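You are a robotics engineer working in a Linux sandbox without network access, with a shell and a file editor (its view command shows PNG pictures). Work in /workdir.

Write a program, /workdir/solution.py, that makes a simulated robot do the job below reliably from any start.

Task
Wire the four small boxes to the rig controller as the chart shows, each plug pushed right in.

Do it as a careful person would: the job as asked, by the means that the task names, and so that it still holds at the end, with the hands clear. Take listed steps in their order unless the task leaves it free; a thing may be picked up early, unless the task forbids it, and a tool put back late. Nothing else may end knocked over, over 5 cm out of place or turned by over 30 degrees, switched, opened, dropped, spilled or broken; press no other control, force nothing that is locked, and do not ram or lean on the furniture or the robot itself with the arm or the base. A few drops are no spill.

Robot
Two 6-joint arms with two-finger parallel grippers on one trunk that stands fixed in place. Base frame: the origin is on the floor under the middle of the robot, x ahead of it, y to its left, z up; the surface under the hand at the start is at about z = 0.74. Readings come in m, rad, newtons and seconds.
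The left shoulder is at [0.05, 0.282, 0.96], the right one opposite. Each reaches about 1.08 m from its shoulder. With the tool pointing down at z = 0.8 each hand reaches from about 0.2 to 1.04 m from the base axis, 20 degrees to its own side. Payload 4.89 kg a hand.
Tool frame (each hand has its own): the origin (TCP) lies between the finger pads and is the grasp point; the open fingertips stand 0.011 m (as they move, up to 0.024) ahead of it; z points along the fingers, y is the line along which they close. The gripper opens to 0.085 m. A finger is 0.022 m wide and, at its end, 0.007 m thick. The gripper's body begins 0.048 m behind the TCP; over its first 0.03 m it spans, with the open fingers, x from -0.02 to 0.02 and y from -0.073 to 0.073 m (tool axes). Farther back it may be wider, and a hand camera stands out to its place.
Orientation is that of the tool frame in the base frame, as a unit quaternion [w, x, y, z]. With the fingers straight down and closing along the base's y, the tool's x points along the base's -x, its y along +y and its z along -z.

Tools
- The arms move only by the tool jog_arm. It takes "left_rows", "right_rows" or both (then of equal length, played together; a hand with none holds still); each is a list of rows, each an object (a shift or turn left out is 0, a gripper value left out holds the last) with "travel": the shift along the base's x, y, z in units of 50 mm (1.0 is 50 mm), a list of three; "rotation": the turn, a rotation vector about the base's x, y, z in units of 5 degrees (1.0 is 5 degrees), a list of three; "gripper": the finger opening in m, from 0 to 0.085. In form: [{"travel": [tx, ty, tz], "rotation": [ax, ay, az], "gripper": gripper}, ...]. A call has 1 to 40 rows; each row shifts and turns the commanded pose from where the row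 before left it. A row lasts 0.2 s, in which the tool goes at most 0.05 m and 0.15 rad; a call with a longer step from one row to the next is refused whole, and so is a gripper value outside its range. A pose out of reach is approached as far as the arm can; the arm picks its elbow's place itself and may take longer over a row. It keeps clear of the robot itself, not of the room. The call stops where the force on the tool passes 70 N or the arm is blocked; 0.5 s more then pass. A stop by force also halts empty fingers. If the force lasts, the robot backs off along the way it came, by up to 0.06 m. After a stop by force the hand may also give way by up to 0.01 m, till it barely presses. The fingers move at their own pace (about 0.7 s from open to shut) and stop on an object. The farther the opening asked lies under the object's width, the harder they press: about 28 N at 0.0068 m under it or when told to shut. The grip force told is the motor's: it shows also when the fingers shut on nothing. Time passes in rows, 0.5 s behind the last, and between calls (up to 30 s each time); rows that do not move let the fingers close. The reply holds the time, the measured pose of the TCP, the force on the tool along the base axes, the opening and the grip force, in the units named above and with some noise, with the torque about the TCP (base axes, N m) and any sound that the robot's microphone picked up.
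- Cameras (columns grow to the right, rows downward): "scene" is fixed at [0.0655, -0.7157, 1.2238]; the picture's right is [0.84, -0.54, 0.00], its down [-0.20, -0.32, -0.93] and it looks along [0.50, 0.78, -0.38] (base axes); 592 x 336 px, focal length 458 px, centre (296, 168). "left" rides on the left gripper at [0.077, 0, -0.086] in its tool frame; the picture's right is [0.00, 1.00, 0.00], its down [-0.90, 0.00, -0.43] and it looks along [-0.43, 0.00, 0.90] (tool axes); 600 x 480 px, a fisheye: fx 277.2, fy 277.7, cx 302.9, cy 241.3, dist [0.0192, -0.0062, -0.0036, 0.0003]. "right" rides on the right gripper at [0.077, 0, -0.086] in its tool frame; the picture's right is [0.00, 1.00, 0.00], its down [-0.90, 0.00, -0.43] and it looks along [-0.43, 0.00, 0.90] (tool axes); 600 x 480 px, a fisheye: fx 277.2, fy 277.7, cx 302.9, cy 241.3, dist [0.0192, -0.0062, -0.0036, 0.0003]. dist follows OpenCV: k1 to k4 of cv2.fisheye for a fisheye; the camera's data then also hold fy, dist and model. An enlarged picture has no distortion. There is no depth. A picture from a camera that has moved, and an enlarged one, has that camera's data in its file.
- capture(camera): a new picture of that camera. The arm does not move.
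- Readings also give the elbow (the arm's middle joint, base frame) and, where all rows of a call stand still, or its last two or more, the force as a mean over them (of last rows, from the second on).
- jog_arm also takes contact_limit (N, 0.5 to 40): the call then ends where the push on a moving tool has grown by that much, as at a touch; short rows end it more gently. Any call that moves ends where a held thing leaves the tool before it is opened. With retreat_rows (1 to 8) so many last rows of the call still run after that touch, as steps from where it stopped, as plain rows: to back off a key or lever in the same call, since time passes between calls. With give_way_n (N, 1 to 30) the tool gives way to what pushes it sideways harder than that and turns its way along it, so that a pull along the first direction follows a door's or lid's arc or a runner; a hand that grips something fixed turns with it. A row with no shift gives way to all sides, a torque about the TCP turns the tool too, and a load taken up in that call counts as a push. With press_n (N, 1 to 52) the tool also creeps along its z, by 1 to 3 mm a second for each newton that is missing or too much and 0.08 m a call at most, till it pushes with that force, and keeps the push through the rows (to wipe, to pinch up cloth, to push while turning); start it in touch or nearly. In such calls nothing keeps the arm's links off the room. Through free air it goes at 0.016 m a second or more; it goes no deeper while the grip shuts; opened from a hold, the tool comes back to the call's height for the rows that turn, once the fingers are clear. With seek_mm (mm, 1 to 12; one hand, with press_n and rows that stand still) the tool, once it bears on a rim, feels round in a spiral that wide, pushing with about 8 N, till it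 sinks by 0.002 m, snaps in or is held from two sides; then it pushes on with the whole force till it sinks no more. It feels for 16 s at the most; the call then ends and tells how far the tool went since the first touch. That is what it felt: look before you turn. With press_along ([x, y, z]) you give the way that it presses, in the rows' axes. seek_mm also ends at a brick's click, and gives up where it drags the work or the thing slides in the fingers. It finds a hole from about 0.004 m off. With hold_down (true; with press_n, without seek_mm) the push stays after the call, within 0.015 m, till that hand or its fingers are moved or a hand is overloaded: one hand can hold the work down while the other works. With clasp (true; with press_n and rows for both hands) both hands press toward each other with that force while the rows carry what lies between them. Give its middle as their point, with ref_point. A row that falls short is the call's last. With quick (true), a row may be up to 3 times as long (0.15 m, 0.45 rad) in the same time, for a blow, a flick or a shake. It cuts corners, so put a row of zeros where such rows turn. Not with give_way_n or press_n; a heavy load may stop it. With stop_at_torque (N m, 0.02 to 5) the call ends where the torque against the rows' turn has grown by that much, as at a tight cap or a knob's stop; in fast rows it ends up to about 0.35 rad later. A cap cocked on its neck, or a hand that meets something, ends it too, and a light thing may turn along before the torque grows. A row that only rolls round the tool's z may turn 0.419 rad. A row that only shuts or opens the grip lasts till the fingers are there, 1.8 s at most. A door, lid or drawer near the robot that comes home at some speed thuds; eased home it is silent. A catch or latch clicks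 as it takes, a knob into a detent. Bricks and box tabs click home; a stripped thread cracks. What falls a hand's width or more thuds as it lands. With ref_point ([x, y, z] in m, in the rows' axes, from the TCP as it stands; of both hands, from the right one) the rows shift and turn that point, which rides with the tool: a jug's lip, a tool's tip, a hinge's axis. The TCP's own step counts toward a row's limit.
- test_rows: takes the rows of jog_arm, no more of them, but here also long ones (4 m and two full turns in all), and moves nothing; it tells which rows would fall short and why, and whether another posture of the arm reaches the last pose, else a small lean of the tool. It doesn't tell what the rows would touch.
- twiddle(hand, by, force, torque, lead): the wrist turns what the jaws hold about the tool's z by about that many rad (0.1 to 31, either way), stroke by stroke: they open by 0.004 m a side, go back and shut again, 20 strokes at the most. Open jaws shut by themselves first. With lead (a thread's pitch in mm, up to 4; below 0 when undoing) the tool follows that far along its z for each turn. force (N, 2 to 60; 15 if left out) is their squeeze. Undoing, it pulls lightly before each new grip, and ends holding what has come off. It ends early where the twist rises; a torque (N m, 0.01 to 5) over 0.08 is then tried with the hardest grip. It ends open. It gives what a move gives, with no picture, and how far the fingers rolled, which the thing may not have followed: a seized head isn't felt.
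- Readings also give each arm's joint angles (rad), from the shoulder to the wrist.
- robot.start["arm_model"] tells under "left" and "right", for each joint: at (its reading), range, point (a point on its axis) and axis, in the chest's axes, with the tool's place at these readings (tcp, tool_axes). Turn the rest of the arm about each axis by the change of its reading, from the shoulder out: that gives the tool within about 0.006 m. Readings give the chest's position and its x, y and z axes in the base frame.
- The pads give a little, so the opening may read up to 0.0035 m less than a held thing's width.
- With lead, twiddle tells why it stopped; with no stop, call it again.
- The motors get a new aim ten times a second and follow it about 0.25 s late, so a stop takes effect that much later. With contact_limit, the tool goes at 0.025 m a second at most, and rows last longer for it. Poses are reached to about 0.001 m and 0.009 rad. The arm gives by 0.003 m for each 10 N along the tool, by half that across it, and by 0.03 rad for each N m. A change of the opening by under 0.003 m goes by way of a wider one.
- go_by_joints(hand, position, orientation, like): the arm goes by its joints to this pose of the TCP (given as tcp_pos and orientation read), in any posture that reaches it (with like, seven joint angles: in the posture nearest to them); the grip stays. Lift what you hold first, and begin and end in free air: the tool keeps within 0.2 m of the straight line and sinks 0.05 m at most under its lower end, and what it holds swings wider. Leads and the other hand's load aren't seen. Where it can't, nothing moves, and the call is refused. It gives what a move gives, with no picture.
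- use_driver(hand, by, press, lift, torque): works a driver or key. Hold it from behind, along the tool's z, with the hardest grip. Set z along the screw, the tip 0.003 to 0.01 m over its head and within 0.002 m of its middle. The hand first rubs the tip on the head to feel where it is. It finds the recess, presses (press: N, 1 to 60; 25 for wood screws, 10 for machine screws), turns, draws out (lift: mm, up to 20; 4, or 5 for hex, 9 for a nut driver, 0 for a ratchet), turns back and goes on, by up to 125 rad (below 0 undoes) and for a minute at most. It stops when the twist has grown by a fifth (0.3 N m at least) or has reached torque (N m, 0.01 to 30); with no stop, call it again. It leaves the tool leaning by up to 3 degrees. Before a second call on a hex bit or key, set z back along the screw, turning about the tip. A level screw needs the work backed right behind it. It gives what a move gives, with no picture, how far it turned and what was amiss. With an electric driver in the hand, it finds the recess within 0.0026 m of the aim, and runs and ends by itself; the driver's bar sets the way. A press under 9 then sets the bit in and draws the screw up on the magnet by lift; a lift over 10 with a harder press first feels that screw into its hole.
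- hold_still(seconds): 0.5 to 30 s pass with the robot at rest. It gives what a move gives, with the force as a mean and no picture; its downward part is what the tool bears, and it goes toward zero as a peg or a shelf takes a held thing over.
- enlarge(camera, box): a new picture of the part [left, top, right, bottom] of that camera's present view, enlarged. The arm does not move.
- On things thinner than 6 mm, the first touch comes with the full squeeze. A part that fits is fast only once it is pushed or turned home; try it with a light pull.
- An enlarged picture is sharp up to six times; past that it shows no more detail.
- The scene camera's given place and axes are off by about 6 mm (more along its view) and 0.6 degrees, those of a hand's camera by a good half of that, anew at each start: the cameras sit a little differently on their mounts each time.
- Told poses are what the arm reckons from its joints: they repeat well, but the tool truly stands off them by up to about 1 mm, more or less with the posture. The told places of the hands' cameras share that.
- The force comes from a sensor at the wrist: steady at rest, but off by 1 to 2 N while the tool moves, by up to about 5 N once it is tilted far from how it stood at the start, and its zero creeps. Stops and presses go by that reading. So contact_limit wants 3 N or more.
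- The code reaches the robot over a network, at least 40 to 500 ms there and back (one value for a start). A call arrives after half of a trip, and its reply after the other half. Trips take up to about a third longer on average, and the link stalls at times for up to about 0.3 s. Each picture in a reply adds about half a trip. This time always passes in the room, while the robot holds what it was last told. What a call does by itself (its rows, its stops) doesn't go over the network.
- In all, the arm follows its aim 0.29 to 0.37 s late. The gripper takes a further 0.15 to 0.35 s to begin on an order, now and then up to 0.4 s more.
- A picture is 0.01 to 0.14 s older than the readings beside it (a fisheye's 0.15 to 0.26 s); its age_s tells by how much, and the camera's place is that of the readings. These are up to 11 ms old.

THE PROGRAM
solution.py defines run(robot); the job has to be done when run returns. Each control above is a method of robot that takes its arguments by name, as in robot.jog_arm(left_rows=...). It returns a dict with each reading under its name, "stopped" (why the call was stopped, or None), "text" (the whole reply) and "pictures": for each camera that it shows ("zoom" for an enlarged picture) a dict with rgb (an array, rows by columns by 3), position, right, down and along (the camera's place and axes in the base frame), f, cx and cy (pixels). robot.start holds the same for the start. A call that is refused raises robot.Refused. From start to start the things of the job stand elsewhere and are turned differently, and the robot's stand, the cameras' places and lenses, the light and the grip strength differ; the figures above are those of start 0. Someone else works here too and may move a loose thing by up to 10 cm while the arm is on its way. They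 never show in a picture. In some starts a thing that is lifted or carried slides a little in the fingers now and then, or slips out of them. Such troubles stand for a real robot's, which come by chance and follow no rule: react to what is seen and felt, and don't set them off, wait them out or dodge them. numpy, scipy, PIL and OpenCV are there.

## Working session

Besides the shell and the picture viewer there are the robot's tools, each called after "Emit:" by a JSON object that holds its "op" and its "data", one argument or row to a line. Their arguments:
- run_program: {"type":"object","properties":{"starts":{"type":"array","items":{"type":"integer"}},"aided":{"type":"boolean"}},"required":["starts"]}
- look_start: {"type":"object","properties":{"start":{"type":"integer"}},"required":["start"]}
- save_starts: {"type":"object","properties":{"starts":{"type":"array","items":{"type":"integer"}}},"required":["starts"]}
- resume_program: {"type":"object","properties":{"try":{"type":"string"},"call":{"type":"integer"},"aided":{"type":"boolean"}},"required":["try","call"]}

Start 0 reads:
t: 0.0
left_tcp_pos: [0.596, 0.2461, 1.1013]
left_orientation: [0.0, 0.0, 1.0, 0.0]
left_force: [0.0, 0.0, 0.0]
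left_ft_torque: [0.0, 0.0, 0.0]
left_opening: 0.0851
left_grasp_force: 0.1
left_joint angles: [0.073, 0.134, 0.0, 1.532, 1.667, 1.571, 0.073]
left_elbow: [0.1169, 0.4091, 1.3811]
right_tcp_pos: [0.6039, -0.2505, 1.06]
right_orientation: [0.0, 0.0, 1.0, 0.0]
right_force: [0.0, 0.0, 0.0]
right_ft_torque: [0.0, 0.0, 0.0]
right_opening: 0.0851
right_grasp_force: 0.1
right_joint angles: [0.065, 0.164, 0.0, 1.604, 1.77, 1.571, 0.065]
right_elbow: [0.1289, -0.409, 1.379]
chest position: [0.0, -0.0001, 0.9601]
chest axes: [[1.0, 0.0, 0.0], [0.0, 1.0, 0.0], [0.0, 0.0, 1.0]]
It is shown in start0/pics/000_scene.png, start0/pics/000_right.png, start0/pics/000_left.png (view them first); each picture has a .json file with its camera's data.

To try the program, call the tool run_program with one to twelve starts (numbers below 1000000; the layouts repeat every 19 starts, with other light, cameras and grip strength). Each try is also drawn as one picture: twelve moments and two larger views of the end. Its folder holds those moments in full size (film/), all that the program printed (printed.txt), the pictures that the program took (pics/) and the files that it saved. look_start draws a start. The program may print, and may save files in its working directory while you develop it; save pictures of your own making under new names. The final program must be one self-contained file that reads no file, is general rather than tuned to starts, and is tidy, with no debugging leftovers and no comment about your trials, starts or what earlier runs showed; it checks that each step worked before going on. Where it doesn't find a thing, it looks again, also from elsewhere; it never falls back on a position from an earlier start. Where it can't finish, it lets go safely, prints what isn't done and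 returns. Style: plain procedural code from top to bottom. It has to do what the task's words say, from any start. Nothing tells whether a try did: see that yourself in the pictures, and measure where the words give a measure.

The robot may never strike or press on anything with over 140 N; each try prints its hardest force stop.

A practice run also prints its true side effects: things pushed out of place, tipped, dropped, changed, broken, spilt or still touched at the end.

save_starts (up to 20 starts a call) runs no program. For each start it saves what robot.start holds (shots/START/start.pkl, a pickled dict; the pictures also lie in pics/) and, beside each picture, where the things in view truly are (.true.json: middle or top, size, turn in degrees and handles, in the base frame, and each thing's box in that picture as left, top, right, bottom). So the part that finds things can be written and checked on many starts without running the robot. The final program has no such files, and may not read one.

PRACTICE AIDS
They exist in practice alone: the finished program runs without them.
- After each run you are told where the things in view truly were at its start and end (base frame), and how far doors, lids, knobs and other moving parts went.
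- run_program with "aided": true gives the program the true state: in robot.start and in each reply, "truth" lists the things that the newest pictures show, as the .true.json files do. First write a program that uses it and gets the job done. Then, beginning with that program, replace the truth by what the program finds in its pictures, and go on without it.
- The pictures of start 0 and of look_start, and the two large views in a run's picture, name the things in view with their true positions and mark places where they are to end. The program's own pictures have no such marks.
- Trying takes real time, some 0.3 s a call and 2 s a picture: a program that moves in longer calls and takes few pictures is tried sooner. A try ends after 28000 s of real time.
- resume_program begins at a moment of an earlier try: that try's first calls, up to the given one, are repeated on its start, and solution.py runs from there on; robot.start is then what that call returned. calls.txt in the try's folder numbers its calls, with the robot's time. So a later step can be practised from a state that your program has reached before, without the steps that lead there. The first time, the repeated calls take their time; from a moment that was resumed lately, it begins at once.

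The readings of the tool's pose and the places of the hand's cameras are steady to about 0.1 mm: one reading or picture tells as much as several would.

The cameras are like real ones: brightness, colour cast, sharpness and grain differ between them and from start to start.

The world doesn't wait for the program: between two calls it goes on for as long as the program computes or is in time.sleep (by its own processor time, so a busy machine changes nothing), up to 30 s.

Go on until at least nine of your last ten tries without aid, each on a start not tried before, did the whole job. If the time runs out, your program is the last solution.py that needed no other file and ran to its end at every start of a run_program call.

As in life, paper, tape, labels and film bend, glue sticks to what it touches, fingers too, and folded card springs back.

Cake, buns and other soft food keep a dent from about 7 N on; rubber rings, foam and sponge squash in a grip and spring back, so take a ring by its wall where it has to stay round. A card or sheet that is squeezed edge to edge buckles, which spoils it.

```bash
cd /workdir; ls -laR . | head -50; for f in start0/pics/*.json; do echo $f; cat $f; echo; done; nproc; free -g; python3 -c "import cv2, scipy, numpy; print(cv2.__version__, scipy.__version__, numpy.__version__)"
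```

```text
.:
total 16
drwxr-xr-x  4 agent agent 4096 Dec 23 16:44 .
drwxr-xr-x 22 root  root  4096 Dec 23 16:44 ..
drwxr-xr-x  2 agent agent 4096 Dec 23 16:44 pics
drwxr-xr-x  3 agent agent 4096 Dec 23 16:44 start0

./pics:
total 8
drwxr-xr-x 2 agent agent 4096 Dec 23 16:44 .
drwxr-xr-x 4 agent agent 4096 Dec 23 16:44 ..

./start0:
total 12
drwxr-xr-x 3 agent agent 4096 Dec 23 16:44 .
drwxr-xr-x 4 agent agent 4096 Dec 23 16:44 ..
drwxr-xr-x 2 agent agent 4096 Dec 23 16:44 pics

./start0/pics:
total 1144
drwxr-xr-x 2 agent agent   4096 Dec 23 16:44 .
drwxr-xr-x 3 agent agent   4096 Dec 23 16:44 ..
-rw-r--r-- 1 agent agent    274 Jan  1  1970 000_left.json
-rw-r--r-- 1 agent agent 440647 Jan  1  1970 000_left.png
-rw-r--r-- 1 agent agent    273 Jan  1  1970 000_right.json
-rw-r--r-- 1 agent agent 397221 Jan  1  1970 000_right.png
-rw-r--r-- 1 agent agent    199 Jan  1  1970 000_scene.json
-rw-r--r-- 1 agent agent 309474 Jan  1  1970 000_scene.png
start0/pics/000_left.json
{"position": [0.5193, 0.2459, 1.1877], "right": [-0.0007, 1.0, -0.0015], "down": [0.9032, 0.0013, 0.4291], "along": [0.4291, -0.0011, -0.9032], "f": 277.2, "cx": 302.9, "cy": 241.3, "fy": 277.7, "dist": [0.0192, -0.0062, -0.0036, 0.0003], "model": "fisheye", "age_s": 0.175}
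start0/pics/000_right.json
{"position": [0.5263, -0.2508, 1.1461], "right": [-0.0007, 1.0, -0.0012], "down": [0.903, 0.0011, 0.4297], "along": [0.4297, -0.0008, -0.903], "f": 277.2, "cx": 302.9, "cy": 241.3, "fy": 277.7, "dist": [0.0192, -0.0062, -0.0036, 0.0003], "model": "fisheye", "age_s": 0.187}
start0/pics/000_scene.json
{"position": [0.0655, -0.7157, 1.2238], "right": [0.8417, -0.5399, 0.0], "down": [-0.2048, -0.3193, -0.9253], "along": [0.4995, 0.7788, -0.3793], "f": 457.9, "cx": 296.0, "cy": 168.0, "age_s": 0.105}
2
               total        used        free      shared  buff/cache   available
Mem:               3           0           3           0           0           3
Swap:              0           0           0
4.12.0 1.16.1 2.3.5
```

View /workdir/start0/pics/000_scene.png

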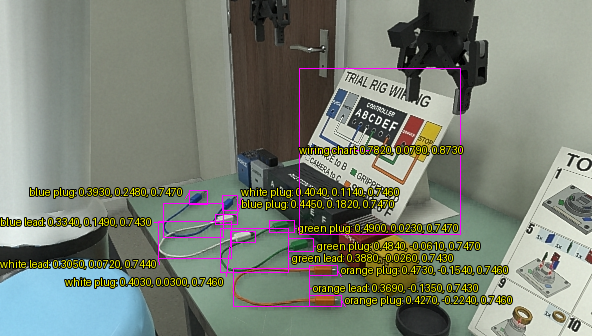

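View /workdir/start0/pics/000_right.png

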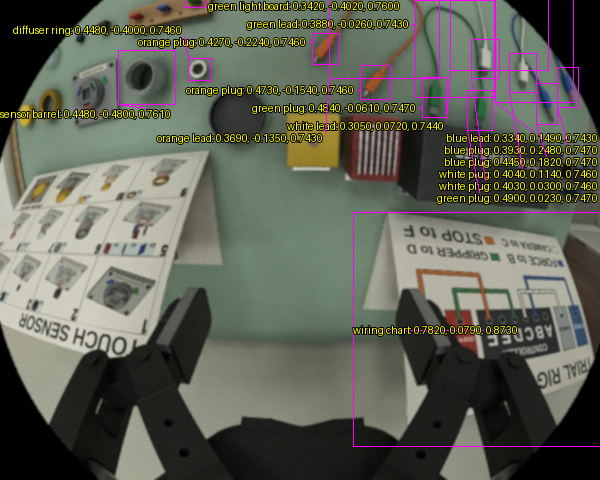

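View /workdir/start0/pics/000_left.png

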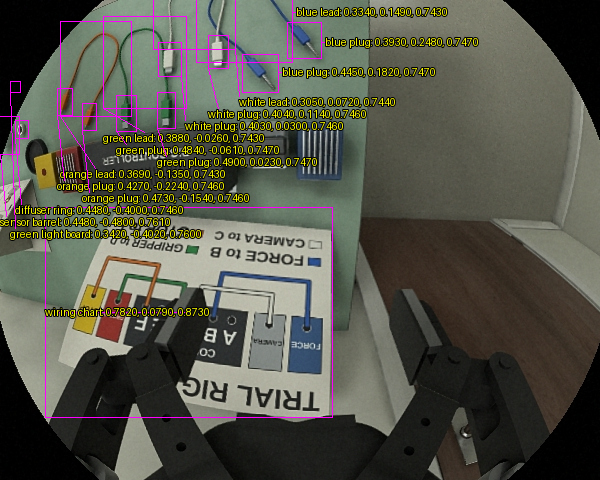

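Emit:
{"op": "save_starts", "data": {
  "starts": [0,1,2,3,4,5,6,7,8,9,10,11,12,13,14,15,16,17,18]
}}

```text
shots/0: start.pkl, pics/000_scene.true.json, pics/000_right.true.json, pics/000_left.true.json
shots/1: start.pkl, pics/000_scene.true.json, pics/000_right.true.json, pics/000_left.true.json
shots/2: start.pkl, pics/000_scene.true.json, pics/000_right.true.json, pics/000_left.true.json
shots/3: start.pkl, pics/000_scene.true.json, pics/000_right.true.json, pics/000_left.true.json
shots/4: start.pkl, pics/000_scene.true.json, pics/000_right.true.json, pics/000_left.true.json
shots/5: start.pkl, pics/000_scene.true.json, pics/000_right.true.json, pics/000_left.true.json
shots/6: start.pkl, pics/000_scene.true.json, pics/000_right.true.json, pics/000_left.true.json
shots/7: start.pkl, pics/000_scene.true.json, pics/000_right.true.json, pics/000_left.true.json
shots/8: start.pkl, pics/000_scene.true.json, pics/000_right.true.json, pics/000_left.true.json
shots/9: start.pkl, pics/000_scene.true.json, pics/000_right.true.json, pics/000_left.true.json
shots/10: start.pkl, pics/000_scene.true.json, pics/000_right.true.json, pics/000_left.true.json
shots/11: start.pkl, pics/000_scene.true.json, pics/000_right.true.json, pics/000_left.true.json
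shots/12: start.pkl, pics/000_scene.true.json, pics/000_right.true.json, pics/000_left.true.json
shots/13: start.pkl, pics/000_scene.true.json, pics/000_right.true.json, pics/000_left.true.json
shots/14: start.pkl, pics/000_scene.true.json, pics/000_right.true.json, pics/000_left.true.json
shots/15: start.pkl, pics/000_scene.true.json, pics/000_right.true.json, pics/000_left.true.json
shots/16: start.pkl, pics/000_scene.true.json, pics/000_right.true.json, pics/000_left.true.json
shots/17: start.pkl, pics/000_scene.true.json, pics/000_right.true.json, pics/000_left.true.json
shots/18: start.pkl, pics/000_scene.true.json, pics/000_right.true.json, pics/000_left.true.json
```

```bash
cd /workdir; ls -R shots/0; cat shots/0/pics/000_scene.true.json; echo; cat shots/0/pics/000_left.true.json; python3 -c "
import pickle
s=pickle.load(open('shots/0/start.pkl','rb'))
for k,v in s.items():
    if k=='pictures':
        for c,p in v.items(): print(c,{a:(b if a!='rgb' else b.shape) for a,b in p.items()})
    else: print(k,v)
"
```

```text
shots/0:
pics
start.pkl

shots/0/pics:
000_left.json
000_left.png
000_left.true.json
000_right.json
000_right.png
000_right.true.json
000_scene.json
000_scene.png
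000_scene.true.json
{"time_s": 0.0, "things": [{"name": "blue lead", "centre": [0.334, 0.149, 0.743], "corners": [[0.28, 0.151, 0.742], [0.318, 0.097, 0.742], [0.418, 0.161, 0.747], [0.366, 0.228, 0.747]], "top_z": 0.747, "box": [163, 203, 223, 237]}, {"name": "blue plug", "centre": [0.393, 0.248, 0.747], "size": [0.015, 0.015, 0.072], "yaw": -52.0, "tilt": 90, "foot_top_z": [0.74, 0.755], "box": [189, 190, 207, 204]}, {"name": "blue plug", "centre": [0.445, 0.182, 0.747], "size": [0.015, 0.015, 0.072], "yaw": -52.0, "tilt": 90, "foot_top_z": [0.74, 0.755], "box": [222, 195, 237, 210]}, {"name": "white lead", "centre": [0.305, 0.072, 0.744], "corners": [[0.266, 0.106, 0.745], [0.26, 0.041, 0.742], [0.379, 0.03, 0.746], [0.38, 0.114, 0.747]], "top_z": 0.747, "box": [158, 221, 231, 258]}, {"name": "white plug", "centre": [0.404, 0.114, 0.746], "size": [0.018, 0.012, 0.051], "yaw": -89.0, "tilt": 89, "foot_top_z": [0.74, 0.753], "box": [215, 214, 237, 224]}, {"name": "white plug", "centre": [0.403, 0.03, 0.746], "size": [0.018, 0.012, 0.051], "yaw": -92.0, "tilt": 90, "foot_top_z": [0.74, 0.752], "box": [230, 231, 255, 242]}, {"name": "green lead", "centre": [0.388, -0.026, 0.743], "corners": [[0.342, -0.005, 0.742], [0.347, -0.069, 0.742], [0.458, -0.059, 0.747], [0.465, 0.025, 0.747]], "top_z": 0.747, "box": [220, 228, 288, 272]}, {"name": "green plug", "centre": [0.484, -0.061, 0.747], "size": [0.016, 0.014, 0.055], "yaw": -94.0, "tilt": 90, "foot_top_z": [0.74, 0.754], "box": [288, 238, 313, 251]}, {"name": "green plug", "centre": [0.49, 0.023, 0.747], "size": [0.016, 0.014, 0.055], "yaw": -94.0, "tilt": 90, "foot_top_z": [0.74, 0.754], "box": [269, 220, 294, 232]}, {"name": "orange lead", "centre": [0.369, -0.135, 0.743], "corners": [[0.313, -0.132, 0.742], [0.407, -0.211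, 0.746], [0.453, -0.141, 0.746], [0.348, -0.082, 0.742]], "top_z": 0.746, "box": [233, 268, 309, 306]}, {"name": "orange plug", "centre": [0.427, -0.224, 0.746], "size": [0.013, 0.013, 0.052], "yaw": -123.0, "tilt": 90, "foot_top_z": [0.74, 0.753], "box": [309, 295, 341, 306]}, {"name": "orange plug", "centre": [0.473, -0.154, 0.746], "size": [0.013, 0.013, 0.052], "yaw": -123.0, "tilt": 90, "foot_top_z": [0.74, 0.753], "box": [309, 265, 337, 275]}, {"name": "wiring chart", "centre": [0.782, 0.079, 0.873], "size": [0.42, 0.193, 0.265], "yaw": -96.0, "tilt": 0, "foot_top_z": [0.74, 1.005], "box": [299, 68, 460, 234]}, {"name": "diffuser ring", "centre": [0.448, -0.4, 0.746], "size": [0.026, 0.026, 0.012], "yaw": -90.0, "tilt": 0, "foot_top_z": [0.74, 0.752]}, {"name": "sensor barrel", "centre": [0.448, -0.48, 0.761], "size": [0.057, 0.057, 0.042], "yaw": -90.0, "tilt": 0, "foot_top_z": [0.74, 0.782]}, {"name": "green light board", "centre": [0.342, -0.402, 0.76], "size": [0.016, 0.004, 0.029], "yaw": -90.0, "tilt": 0, "foot_top_z": [0.746, 0.775]}]}
{"time_s": 0.0, "things": [{"name": "blue lead", "centre": [0.334, 0.149, 0.743], "corners": [[0.28, 0.151, 0.742], [0.318, 0.097, 0.742], [0.418, 0.161, 0.747], [0.366, 0.228, 0.747]], "top_z": 0.747, "box": [196, -22, 292, 62]}, {"name": "blue plug", "centre": [0.393, 0.248, 0.747], "size": [0.015, 0.015, 0.072], "yaw": -52.0, "tilt": 90, "foot_top_z": [0.74, 0.755], "box": [287, 22, 321, 58]}, {"name": "blue plug", "centre": [0.445, 0.182, 0.747], "size": [0.015, 0.015, 0.072], "yaw": -52.0, "tilt": 90, "foot_top_z": [0.74, 0.755], "box": [242, 54, 278, 92]}, {"name": "white lead", "centre": [0.305, 0.072, 0.744], "corners": [[0.266, 0.106, 0.745], [0.26, 0.041, 0.742], [0.379, 0.03, 0.746], [0.38, 0.114, 0.747]], "top_z":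 0.747, "box": [153, -33, 235, 49]}, {"name": "white plug", "centre": [0.404, 0.114, 0.746], "size": [0.018, 0.012, 0.051], "yaw": -89.0, "tilt": 89, "foot_top_z": [0.74, 0.753], "box": [208, 35, 228, 68]}, {"name": "white plug", "centre": [0.403, 0.03, 0.746], "size": [0.018, 0.012, 0.051], "yaw": -92.0, "tilt": 90, "foot_top_z": [0.74, 0.752], "box": [158, 42, 181, 76]}, {"name": "green lead", "centre": [0.388, -0.026, 0.743], "corners": [[0.342, -0.005, 0.742], [0.347, -0.069, 0.742], [0.458, -0.059, 0.747], [0.465, 0.025, 0.747]], "top_z": 0.747, "box": [103, 16, 186, 108]}, {"name": "green plug", "centre": [0.484, -0.061, 0.747], "size": [0.016, 0.014, 0.055], "yaw": -94.0, "tilt": 90, "foot_top_z": [0.74, 0.754], "box": [116, 95, 136, 131]}, {"name": "green plug", "centre": [0.49, 0.023, 0.747], "size": [0.016, 0.014, 0.055], "yaw": -94.0, "tilt": 90, "foot_top_z": [0.74, 0.754], "box": [157, 92, 175, 128]}, {"name": "orange lead", "centre": [0.369, -0.135, 0.743], "corners": [[0.313, -0.132, 0.742], [0.407, -0.211, 0.746], [0.453, -0.141, 0.746], [0.348, -0.082, 0.742]], "top_z": 0.746, "box": [60, 21, 131, 116]}, {"name": "orange plug", "centre": [0.427, -0.224, 0.746], "size": [0.013, 0.013, 0.052], "yaw": -123.0, "tilt": 90, "foot_top_z": [0.74, 0.753], "box": [57, 88, 72, 115]}, {"name": "orange plug", "centre": [0.473, -0.154, 0.746], "size": [0.013, 0.013, 0.052], "yaw": -123.0, "tilt": 90, "foot_top_z": [0.74, 0.753], "box": [82, 103, 96, 130]}, {"name": "wiring chart", "centre": [0.782, 0.079, 0.873], "size": [0.42, 0.193, 0.265], "yaw": -96.0, "tilt": 0, "foot_top_z": [0.74, 1.005], "box": [45, 207, 332, 417]}, {"name": "diffuser ring", "centre": [0.448, -0.4, 0.746], "size": [0.026, 0.026, 0.012], "yaw": -90.0, "tilt": 0, "foot_top_z": [0.74, 0.752], "box":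 [15, 120, 28, 138]}, {"name": "sensor barrel", "centre": [0.448, -0.48, 0.761], "size": [0.057, 0.057, 0.042], "yaw": -90.0, "tilt": 0, "foot_top_z": [0.74, 0.782], "box": [-6, 116, 19, 154]}, {"name": "green light board", "centre": [0.342, -0.402, 0.76], "size": [0.016, 0.004, 0.029], "yaw": -90.0, "tilt": 0, "foot_top_z": [0.746, 0.775], "box": [10, 81, 20, 92]}]}stopped None
text t: 0.0
left_tcp_pos: [0.596, 0.2461, 1.1013]
left_orientation: [0.0, 0.0, 1.0, 0.0]
left_force: [0.0, 0.0, 0.0]
left_ft_torque: [0.0, 0.0, 0.0]
left_opening: 0.0851
left_grasp_force: 0.1
left_joint angles: [0.073, 0.134, 0.0, 1.532, 1.667, 1.571, 0.073]
left_elbow: [0.1169, 0.4091, 1.3811]
right_tcp_pos: [0.6039, -0.2505, 1.06]
right_orientation: [0.0, 0.0, 1.0, 0.0]
right_force: [0.0, 0.0, 0.0]
right_ft_torque: [0.0, 0.0, 0.0]
right_opening: 0.0851
right_grasp_force: 0.1
right_joint angles: [0.065, 0.164, 0.0, 1.604, 1.77, 1.571, 0.065]
right_elbow: [0.1289, -0.409, 1.379]
chest position: [0.0, -0.0001, 0.9601]
chest axes: [[1.0, 0.0, 0.0], [0.0, 1.0, 0.0], [0.0, 0.0, 1.0]]
t 0.0
left_tcp_pos [0.596, 0.2461, 1.1013]
left_orientation [0.0, 0.0, 1.0, 0.0]
left_force [0.0, 0.0, 0.0]
left_ft_torque [0.0, 0.0, 0.0]
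left_opening 0.0851
left_grasp_force 0.1
left_joint angles [0.073, 0.134, 0.0, 1.532, 1.667, 1.571, 0.073]
left_elbow [0.1169, 0.4091, 1.3811]
right_tcp_pos [0.6039, -0.2505, 1.06]
right_orientation [0.0, 0.0, 1.0, 0.0]
right_force [0.0, 0.0, 0.0]
right_ft_torque [0.0, 0.0, 0.0]
right_opening 0.0851
right_grasp_force 0.1
right_joint angles [0.065, 0.164, 0.0, 1.604, 1.77, 1.571, 0.065]
right_elbow [0.1289, -0.409, 1.379]
chest position [0.0, -0.0001, 0.9601]
chest axes [[1.0, 0.0, 0.0], [0.0, 1.0, 0.0], [0.0, 0.0, 1.0]]
scene {'position': array([ 0.0655, -0.7157,  1.2238]), 'right': array([ 0.8417, -0.5399,  0.    ]), 'down': array([-0.2048, -0.3193, -0.9253]), 'along': array([ 0.4995,  0.7788, -0.3793]), 'f': 457.9, 'cx': 296.0, 'cy': 168.0, 'age_s': 0.105, 'rgb': (336, 592, 3)}
right {'position': array([ 0.5263, -0.2508,  1.1461]), 'right': array([-7.0e-04,  1.0e+00, -1.2e-03]), 'down': array([0.903 , 0.0011, 0.4297]), 'along': array([ 4.297e-01, -8.000e-04, -9.030e-01]), 'f': 277.2, 'cx': 302.9, 'cy': 241.3, 'fy': 277.7, 'dist': array([ 0.0192, -0.0062, -0.0036,  0.0003]), 'model': 'fisheye', 'age_s': 0.187, 'rgb': (480, 600, 3)}
left {'position': array([0.5193, 0.2459, 1.1877]), 'right': array([-7.0e-04,  1.0e+00, -1.5e-03]), 'down': array([0.9032, 0.0013, 0.4291]), 'along': array([ 0.4291, -0.0011, -0.9032]), 'f': 277.2, 'cx': 302.9, 'cy': 241.3, 'fy': 277.7, 'dist': array([ 0.0192, -0.0062, -0.0036,  0.0003]), 'model': 'fisheye', 'age_s': 0.175, 'rgb': (480, 600, 3)}
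arm_model {'left': {'at': [0.07383, 0.13491, 0.0, 1.53205, 1.66679, 1.57097, 0.07383], 'range': [[-2.96706, 2.96706], [-1.65806, 1.95477], [0.0, 0.0], [0.03491, 2.86234], [-1.15192, 4.76475], [-2.96706, 2.96706], [-3.05433, 3.05433]], 'point': [[0.06, 0.42, 0.0], [0.0498, 0.2824, 0.0], [0.0498, 0.2824, 0.0], [0.1165, 0.4088, 0.4211], [0.5056, 0.3801, 0.3835], [0.4963, 0.2534, 0.3835], [0.596, 0.2461, 0.2835]], 'axis': [[0.0, 0.0, -1.0], [0.0737, 0.9973, 0.0], [0.0, 0.0, 0.0], [0.0737, 0.9973, 0.0], [-0.0737, -0.9973, 0.0], [0.9973, -0.0737, -0.0002], [0.0001, -0.0002, 1.0]], 'slides': [False, False, False, False, False, False, False], 'tcp': [0.596, 0.2461, 0.1414], 'tool_axes': [[-1.0, 0.0, 0.0001], [0.0, 1.0, 0.0002], [-0.0001, 0.0002, -1.0]]}, 'right': {'at': [0.06458, 0.16476, 0.0, 1.60483, 1.76994, 1.57097, 0.0644], 'range': [[-2.96706, 2.96706], [-1.65806, 1.95477], [0.0, 0.0], [0.03491, 2.86234], [-1.15192, 4.76475], [-2.96706, 2.96706], [-3.05433, 3.05433]], 'point': [[0.06, -0.42, 0.0], [0.0511, -0.2823, 0.0], [0.0511, -0.2823, 0.0], [0.1291, -0.4085, 0.4192], [0.5126, -0.3837, 0.3419], [0.5044, -0.257, 0.3419], [0.6042, -0.2505, 0.2419]], 'axis': [[0.0, 0.0, 1.0], [-0.0646, 0.9979, 0.0], [0.0, 0.0, 0.0], [-0.0646, 0.9979, 0.0], [0.0646, -0.9979, 0.0], [-0.9979, -0.0646, -0.0004], [0.0005, -0.0001, -1.0]], 'slides': [False, False, False, False, False, False, False], 'tcp': [0.6043, -0.2505, 0.0999], 'tool_axes': [[-1.0, -0.0002, -0.0005], [-0.0002, 1.0, -0.0001], [0.0005, -0.0001, -1.0]]}}
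```

```bash
cd /workdir; mkdir -p v; python3 -c "
import cv2,numpy as np
ims=[cv2.imread(f'shots/{i}/pics/000_scene.png') for i in range(19)]
for k in range(0,19,6):
    g=ims[k:k+6]
    while len(g)<6: g.append(np.zeros_like(ims[0]))
    cv2.imwrite(f'v/scene{k}.png',np.vstack([np.hstack(g[0:2]),np.hstack(g[2:4]),np.hstack(g[4:6])]))
"
```

```text
(no output)
```

View /workdir/v/scene0.png

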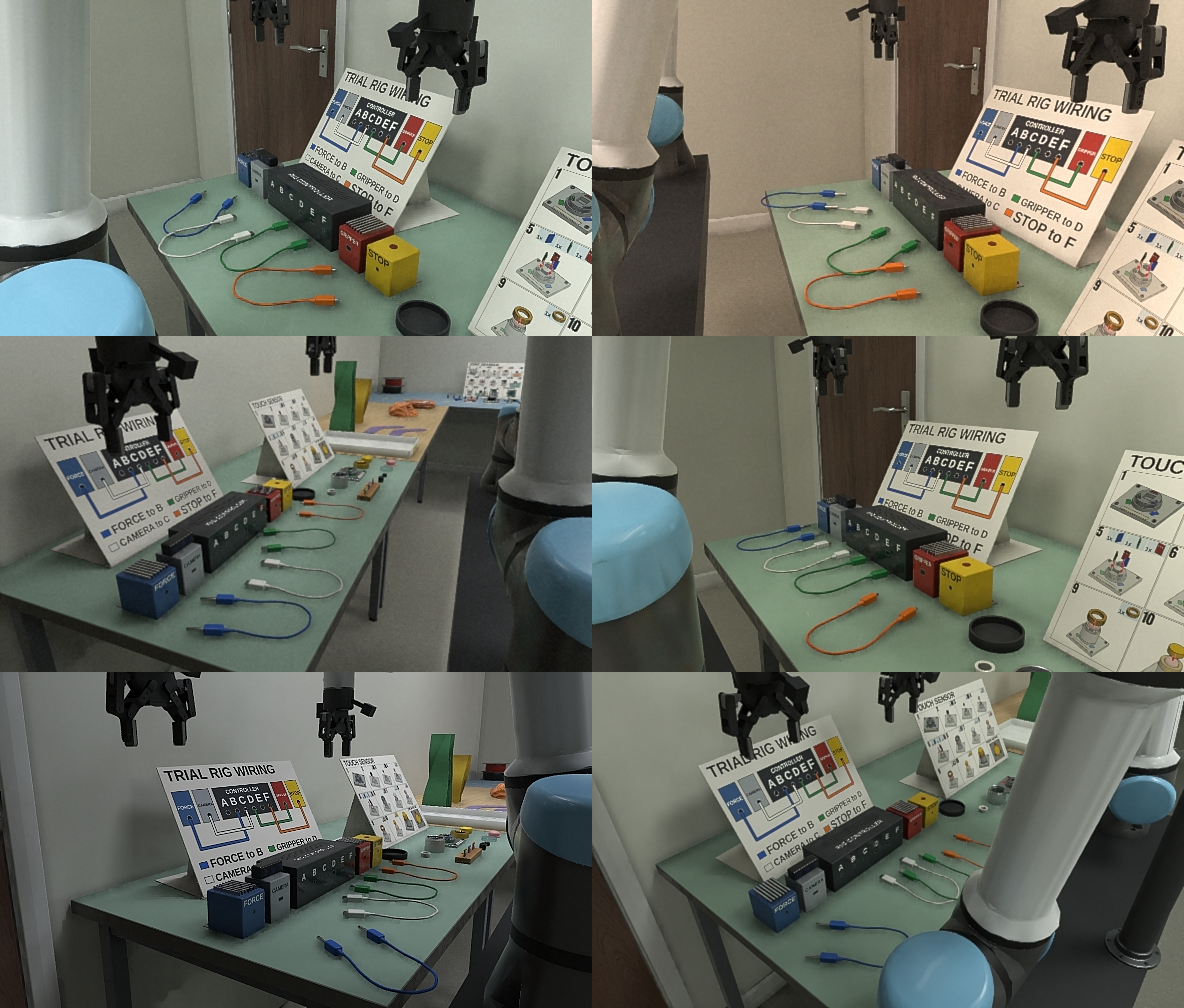

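View /workdir/v/scene6.png

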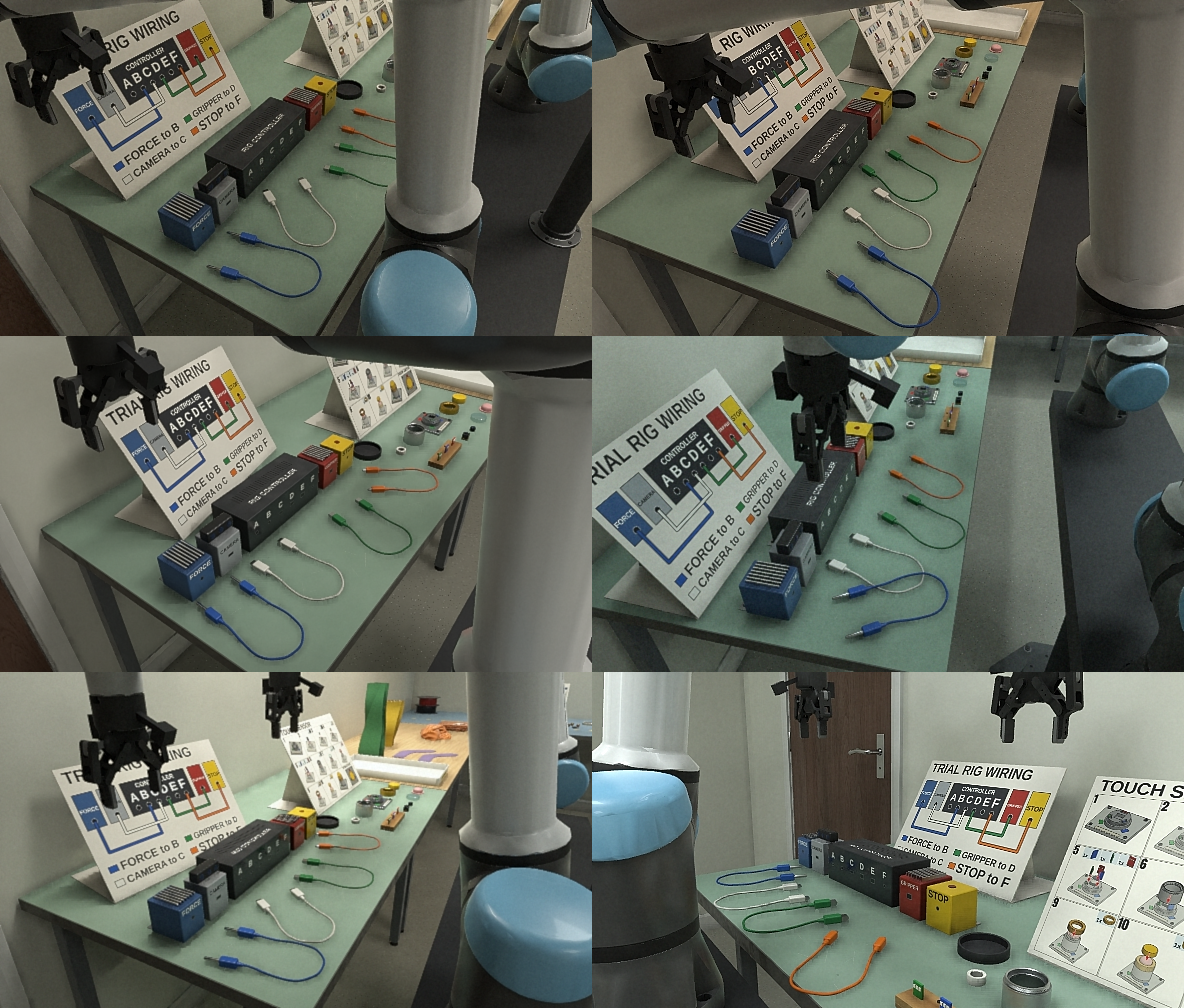

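View /workdir/v/scene12.png

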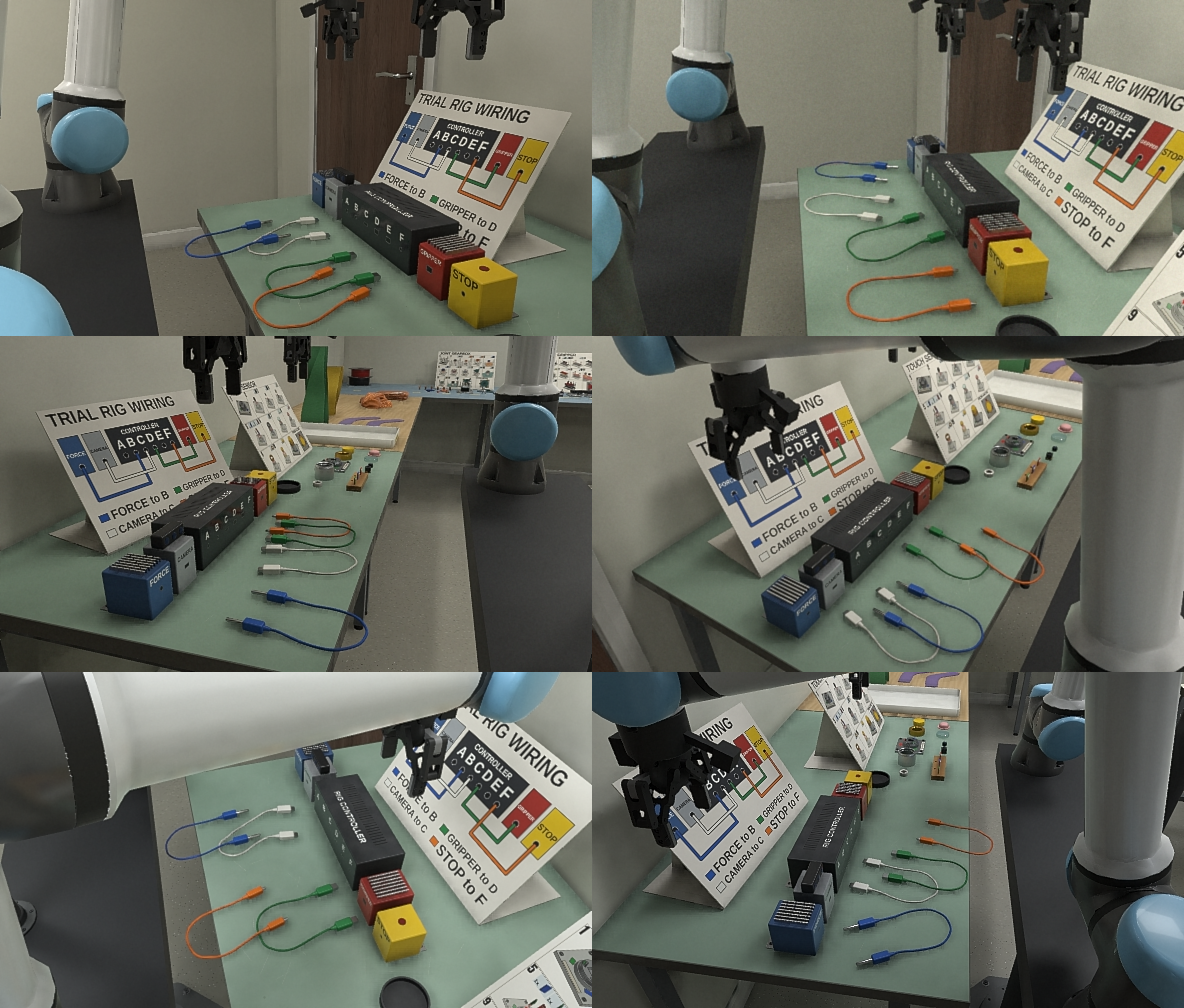

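```bash
cd /workdir; python3 -c "
import cv2,numpy as np,json
ims=[]
for i in range(19):
    im=cv2.imread(f'shots/{i}/pics/000_left.png')
    im=cv2.rotate(im,cv2.ROTATE_180)
    ims.append(cv2.resize(im[40:,:],(400,293),interpolation=cv2.INTER_AREA))
ims.append(np.zeros_like(ims[0]))
cv2.imwrite('v/left_all.png',np.vstack([np.hstack(ims[k:k+4]) for k in range(0,20,4)]))
for i in range(19):
    th={}
    for c in ['scene','left','right']:
        for t in json.load(open(f'shots/{i}/pics/000_{c}.true.json'))['things']:
            th[(t['name'],tuple(t['centre']))]=t
    print(i, ' | '.join(f\"{k[0][:2]} {k[1][0]:.3f},{k[1][1]:.3f},{k[1][2]:.3f} {t['yaw']+90:.0f} {t['tilt']}\" for k,t in th.items() if 'plug' in k[0] or 'chart' in k[0]))
"
```

```text
0 bl 0.393,0.248,0.747 38 90 | bl 0.445,0.182,0.747 38 90 | wh 0.404,0.114,0.746 1 89 | wh 0.403,0.030,0.746 -2 90 | gr 0.484,-0.061,0.747 -4 90 | gr 0.490,0.023,0.747 -4 90 | or 0.427,-0.224,0.746 -33 90 | or 0.473,-0.154,0.746 -33 90 | wi 0.782,0.079,0.873 -6 0
1 bl 0.454,0.245,0.747 -28 90 | bl 0.415,0.171,0.747 -28 90 | wh 0.491,0.121,0.746 -35 90 | wh 0.444,0.052,0.746 -35 90 | gr 0.528,-0.084,0.747 28 90 | gr 0.492,-0.007,0.747 27 90 | or 0.461,-0.233,0.746 -7 90 | or 0.472,-0.148,0.747 -9 89 | wi 0.835,-0.031,0.873 8 0
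2 bl 0.526,0.344,0.747 20 90 | bl 0.554,0.265,0.747 20 90 | wh 0.515,0.194,0.746 6 90 | wh 0.524,0.110,0.746 6 90 | gr 0.597,-0.020,0.747 33 90 | gr 0.551,0.050,0.747 33 90 | or 0.579,-0.239,0.746 15 90 | or 0.557,-0.158,0.746 15 90
3 bl 0.471,0.309,0.747 2 90 | bl 0.474,0.225,0.747 2 90 | wh 0.470,0.160,0.746 7 90 | wh 0.481,0.077,0.746 7 90 | gr 0.495,-0.061,0.747 0 90 | gr 0.494,0.023,0.747 0 90 | or 0.449,-0.224,0.746 18 90 | or 0.423,-0.144,0.746 18 90 | wi 0.761,0.068,0.873 4 0
4 bl 0.386,0.302,0.747 -26 90 | bl 0.349,0.227,0.747 -26 90 | wh 0.412,0.156,0.746 29 90 | wh 0.452,0.082,0.746 29 90 | gr 0.483,-0.058,0.747 12 90 | gr 0.465,0.024,0.747 12 90 | or 0.479,-0.225,0.746 5 90 | or 0.472,-0.141,0.746 5 90 | wi 0.777,0.025,0.873 -9 0
5 bl 0.353,0.335,0.747 34 90 | bl 0.400,0.265,0.747 34 90 | wh 0.404,0.081,0.746 4 90 | wh 0.410,-0.003,0.746 4 90 | gr 0.383,-0.048,0.747 2 90 | gr 0.379,0.037,0.747 0 90 | or 0.366,-0.178,0.746 11 90 | or 0.350,-0.096,0.746 11 90 | wi 0.723,0.074,0.873 5 0
6 bl 0.396,0.360,0.747 12 90 | bl 0.414,0.278,0.747 12 90 | wh 0.430,0.163,0.746 -33 90 | wh 0.385,0.092,0.746 -33 90 | gr 0.367,-0.066,0.747 12 90 | gr 0.350,0.016,0.747 12 90 | or 0.400,-0.216,0.746 5 90 | or 0.393,-0.132,0.746 5 90 | wi 0.767,0.108,0.873 -3 0
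7 bl 0.448,0.231,0.747 -15 90 | bl 0.426,0.150,0.747 -15 90 | wh 0.500,0.076,0.746 -20 90 | wh 0.471,-0.002,0.746 -20 90 | gr 0.496,-0.140,0.747 -24 90 | gr 0.530,-0.064,0.747 -24 90 | or 0.448,-0.300,0.746 -16 90 | or 0.471,-0.220,0.746 -16 90 | wi 0.832,-0.148,0.873 -1 0
8 bl 0.527,0.252,0.747 -4 90 | bl 0.521,0.168,0.747 -4 90 | wh 0.525,0.112,0.746 -2 90 | wh 0.522,0.028,0.746 -2 90 | gr 0.459,-0.182,0.747 -15 90 | gr 0.480,-0.101,0.747 -15 90 | or 0.516,-0.320,0.746 38 90 | or 0.464,-0.255,0.746 38 90
9 bl 0.489,0.345,0.747 35 90 | bl 0.535,0.273,0.747 34 90 | wh 0.580,0.214,0.746 -16 90 | wh 0.557,0.134,0.746 -16 90 | gr 0.478,-0.017,0.747 -28 90 | gr 0.518,0.057,0.747 -28 90 | or 0.498,-0.179,0.746 -27 90 | or 0.536,-0.104,0.746 -27 90
10 bl 0.476,0.362,0.747 13 90 | bl 0.494,0.280,0.747 9 90 | wh 0.505,0.184,0.746 -30 90 | wh 0.462,0.112,0.746 -30 90 | gr 0.497,-0.037,0.747 14 90 | gr 0.477,0.044,0.747 14 90 | or 0.544,-0.210,0.746 26 90 | or 0.508,-0.135,0.746 26 90 | wi 0.848,0.094,0.873 -10 0
11 bl 0.472,0.157,0.747 -18 90 | bl 0.446,0.077,0.747 -18 90 | wh 0.413,0.015,0.746 -15 90 | wh 0.391,-0.066,0.746 -15 90 | gr 0.396,-0.204,0.747 -16 90 | gr 0.419,-0.123,0.747 -16 90 | or 0.403,-0.338,0.746 37 90 | or 0.353,-0.271,0.746 37 90
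12 bl 0.399,0.289,0.747 7 90 | bl 0.410,0.205,0.748 7 90 | wh 0.506,0.270,0.746 -9 90 | wh 0.494,0.187,0.746 -9 90 | gr 0.496,0.000,0.747 0 90 | gr 0.496,0.084,0.747 -1 90 | or 0.465,-0.039,0.746 17 90 | or 0.441,0.042,0.747 16 90 | wi 0.809,0.174,0.873 1 0
13 bl 0.464,0.292,0.747 -29 90 | bl 0.423,0.219,0.747 -29 90 | wh 0.423,0.107,0.746 -28 90 | wh 0.383,0.033,0.746 -28 90 | gr 0.488,-0.071,0.747 19 90 | gr 0.462,0.009,0.747 19 90 | or 0.463,-0.260,0.746 -2 90 | or 0.465,-0.176,0.746 -2 90 | wi 0.826,-0.021,0.873 -3 0
14 bl 0.480,0.225,0.747 -4 90 | bl 0.474,0.142,0.747 -4 90 | wh 0.503,0.057,0.746 17 90 | wh 0.527,-0.023,0.746 15 90 | gr 0.541,-0.151,0.747 7 90 | gr 0.533,-0.067,0.747 5 90 | or 0.564,-0.189,0.746 12 90 | or 0.549,-0.106,0.746 11 90
15 bl 0.412,0.180,0.747 -3 90 | bl 0.411,0.094,0.747 -1 90 | wh 0.465,0.216,0.746 -13 90 | wh 0.445,0.134,0.746 -13 90 | gr 0.455,-0.092,0.747 -8 90 | gr 0.468,-0.009,0.747 -8 90 | or 0.347,-0.153,0.746 -14 90 | or 0.368,-0.071,0.747 -15 88 | wi 0.764,0.005,0.873 -6 0
16 bl 0.340,0.217,0.747 6 90 | bl 0.349,0.133,0.748 6 89 | wh 0.454,0.202,0.746 -11 90 | wh 0.438,0.120,0.746 -11 90 | gr 0.480,-0.129,0.747 7 90 | gr 0.470,-0.045,0.747 7 90 | or 0.359,-0.094,0.747 15 90 | or 0.337,-0.013,0.746 15 90 | wi 0.800,0.019,0.873 4 0
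17 bl 0.416,0.294,0.747 28 90 | bl 0.456,0.220,0.747 28 90 | wh 0.477,0.117,0.746 -9 90 | wh 0.465,0.034,0.746 -9 90 | gr 0.403,-0.006,0.747 -5 90 | gr 0.411,0.078,0.747 -6 90 | or 0.338,-0.151,0.746 -10 90 | or 0.352,-0.068,0.746 -10 90
18 bl 0.525,0.295,0.747 -2 90 | bl 0.522,0.211,0.747 -2 90 | wh 0.459,0.144,0.746 -2 90 | wh 0.456,0.060,0.746 -2 90 | gr 0.501,0.011,0.747 -30 90 | gr 0.542,0.084,0.747 -30 90 | or 0.467,-0.279,0.746 -14 90 | or 0.487,-0.198,0.746 -14 90 | wi 0.861,-0.088,0.873 0 0
```

View /workdir/v/left_all.png

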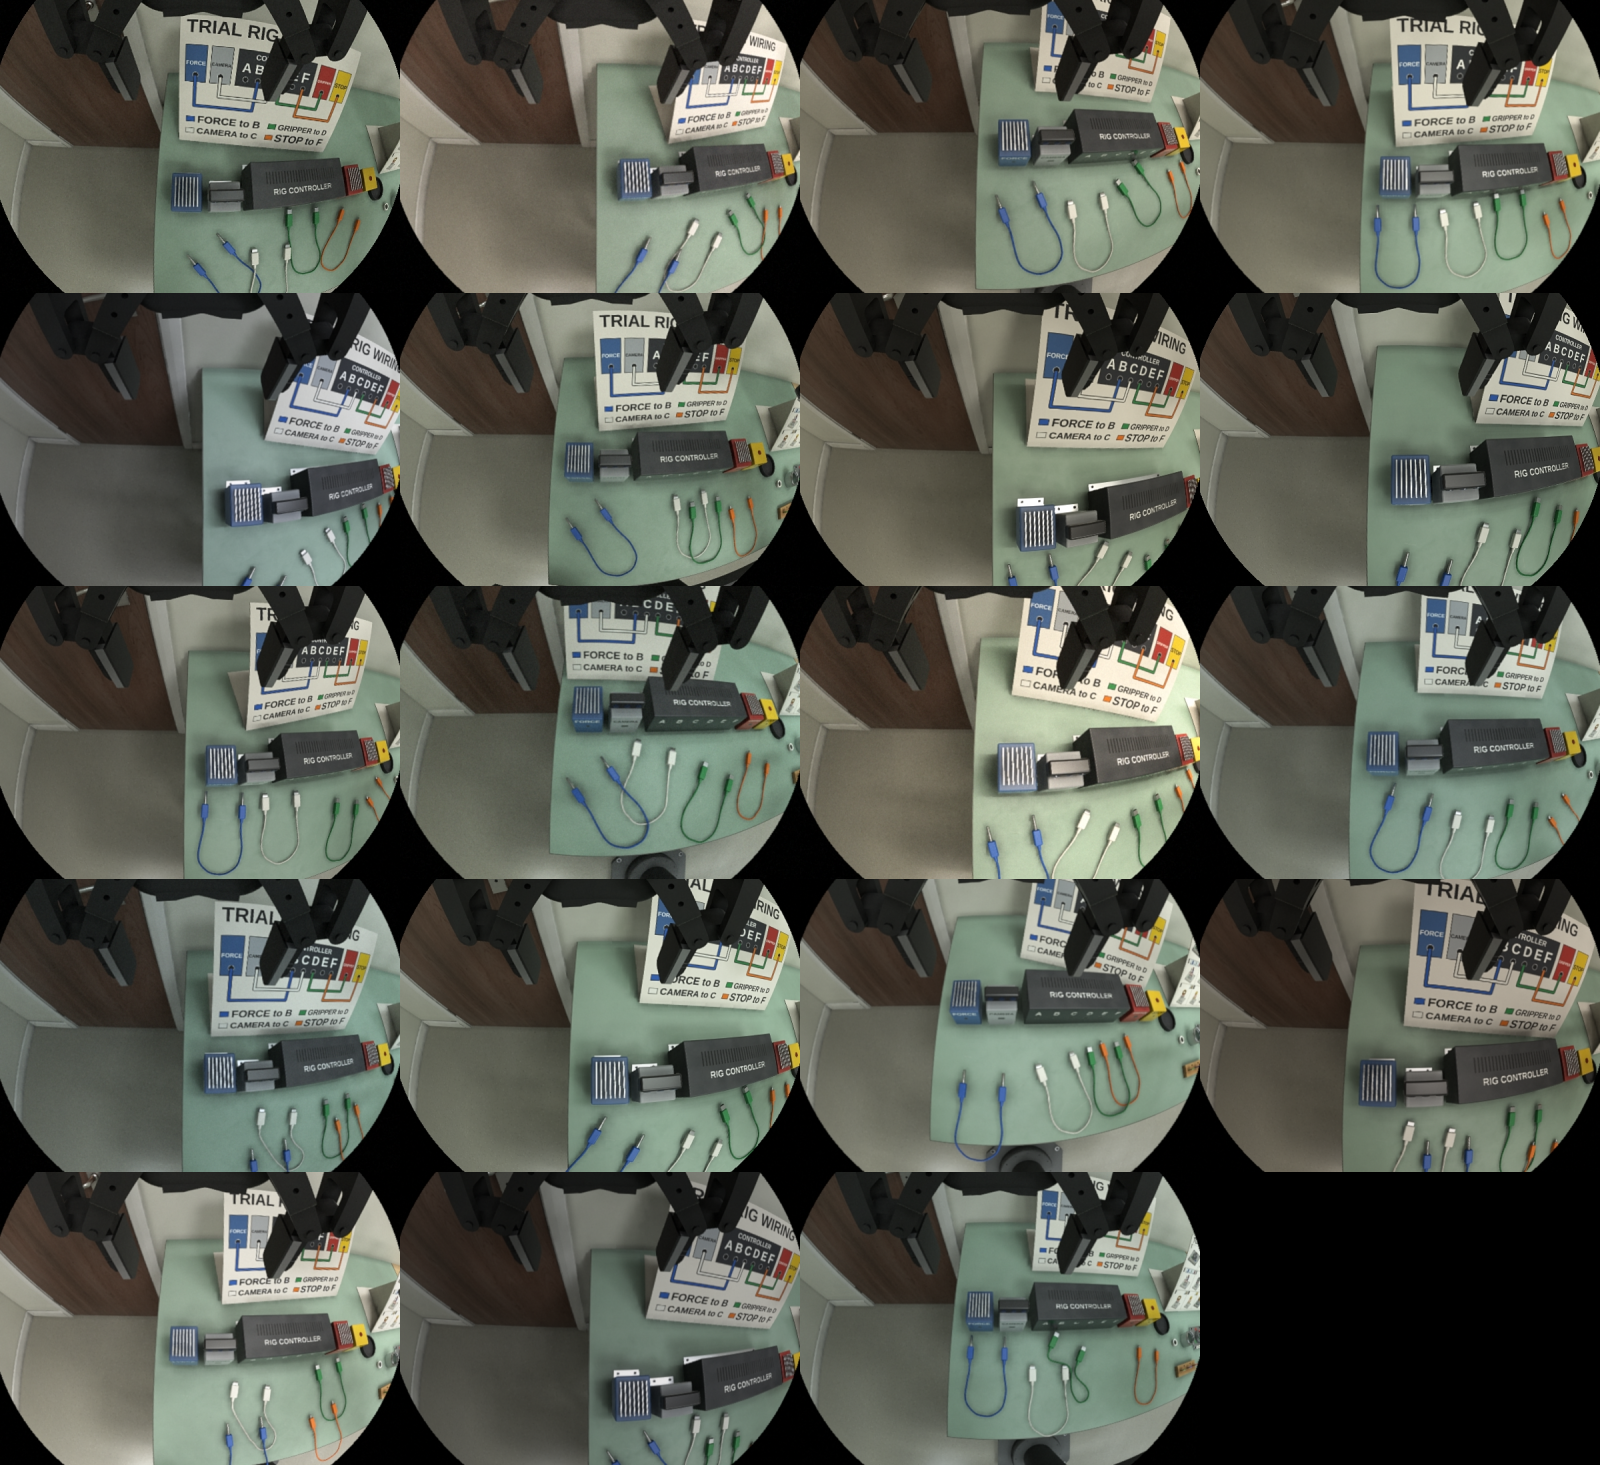

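```bash
cd /workdir; cat > base.py <<'EOF'
import numpy as np, cv2, time
from scipy.spatial.transform import Rotation as Rot

def pose(r, hand):
    w, x, y, z = r[hand + "_orientation"]
    return np.array(r[hand + "_tcp_pos"], float), Rot.from_quat([x, y, z, w]).as_matrix()

DOWN = np.diag([-1.0, 1.0, -1.0])
def tool_axes(yaw, tilt=0.0):
    return Rot.from_euler("z", yaw).as_matrix() @ Rot.from_euler("y", -tilt).as_matrix() @ DOWN

def rows_to(p0, R0, p1, R1, step=0.04, turn=0.12, grip=None):
    d = np.asarray(p1) - p0
    w = Rot.from_matrix(R1 @ R0.T).as_rotvec()
    n = max(1, int(np.ceil(np.linalg.norm(d) / step)), int(np.ceil(np.linalg.norm(w) / turn)))
    row = {"travel": [float(v) for v in d / n / 0.05], "rotation": [float(v) for v in np.degrees(w) / n / 5]}
    if grip is not None:
        row["gripper"] = grip
    return [dict(row) for _ in range(n)]
EOF
cat base.py > solution.py; cat >> solution.py <<'EOF'

def run(robot):
    r = robot.start
    def go(hand, p, R, **k):
        nonlocal r
        p0, R0 = pose(r, hand)
        t=time.time()
        r = robot.jog_arm(**{hand + "_rows": rows_to(p0, R0, p, R, **k)})
        print("go", p, time.time()-t, list(r["pictures"]), r["text"])
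    go("left", [0.48, 0.25, 0.88], tool_axes(0, np.radians(30)))
    for y in [0.25, 0.17, 0.05, -0.03, -0.13]:
        if y < 0.0:
            go("right", [0.5, -0.45, 1.1], tool_axes(0, 0))
        go("left", [0.50, y, 0.84], tool_axes(0, np.radians(30)))
        t=time.time()
        c = robot.capture(camera="left")
        print("cap", time.time()-t, c["text"], c.keys())
        t=time.time()
        z = robot.enlarge(camera="left", box=[200, 120, 400, 280])
        print("zoom", time.time()-t, z["text"], {k: (v if k != "rgb" else v.shape) for k, v in z["pictures"]["zoom"].items()})
EOF
```

```text
(no output)
```

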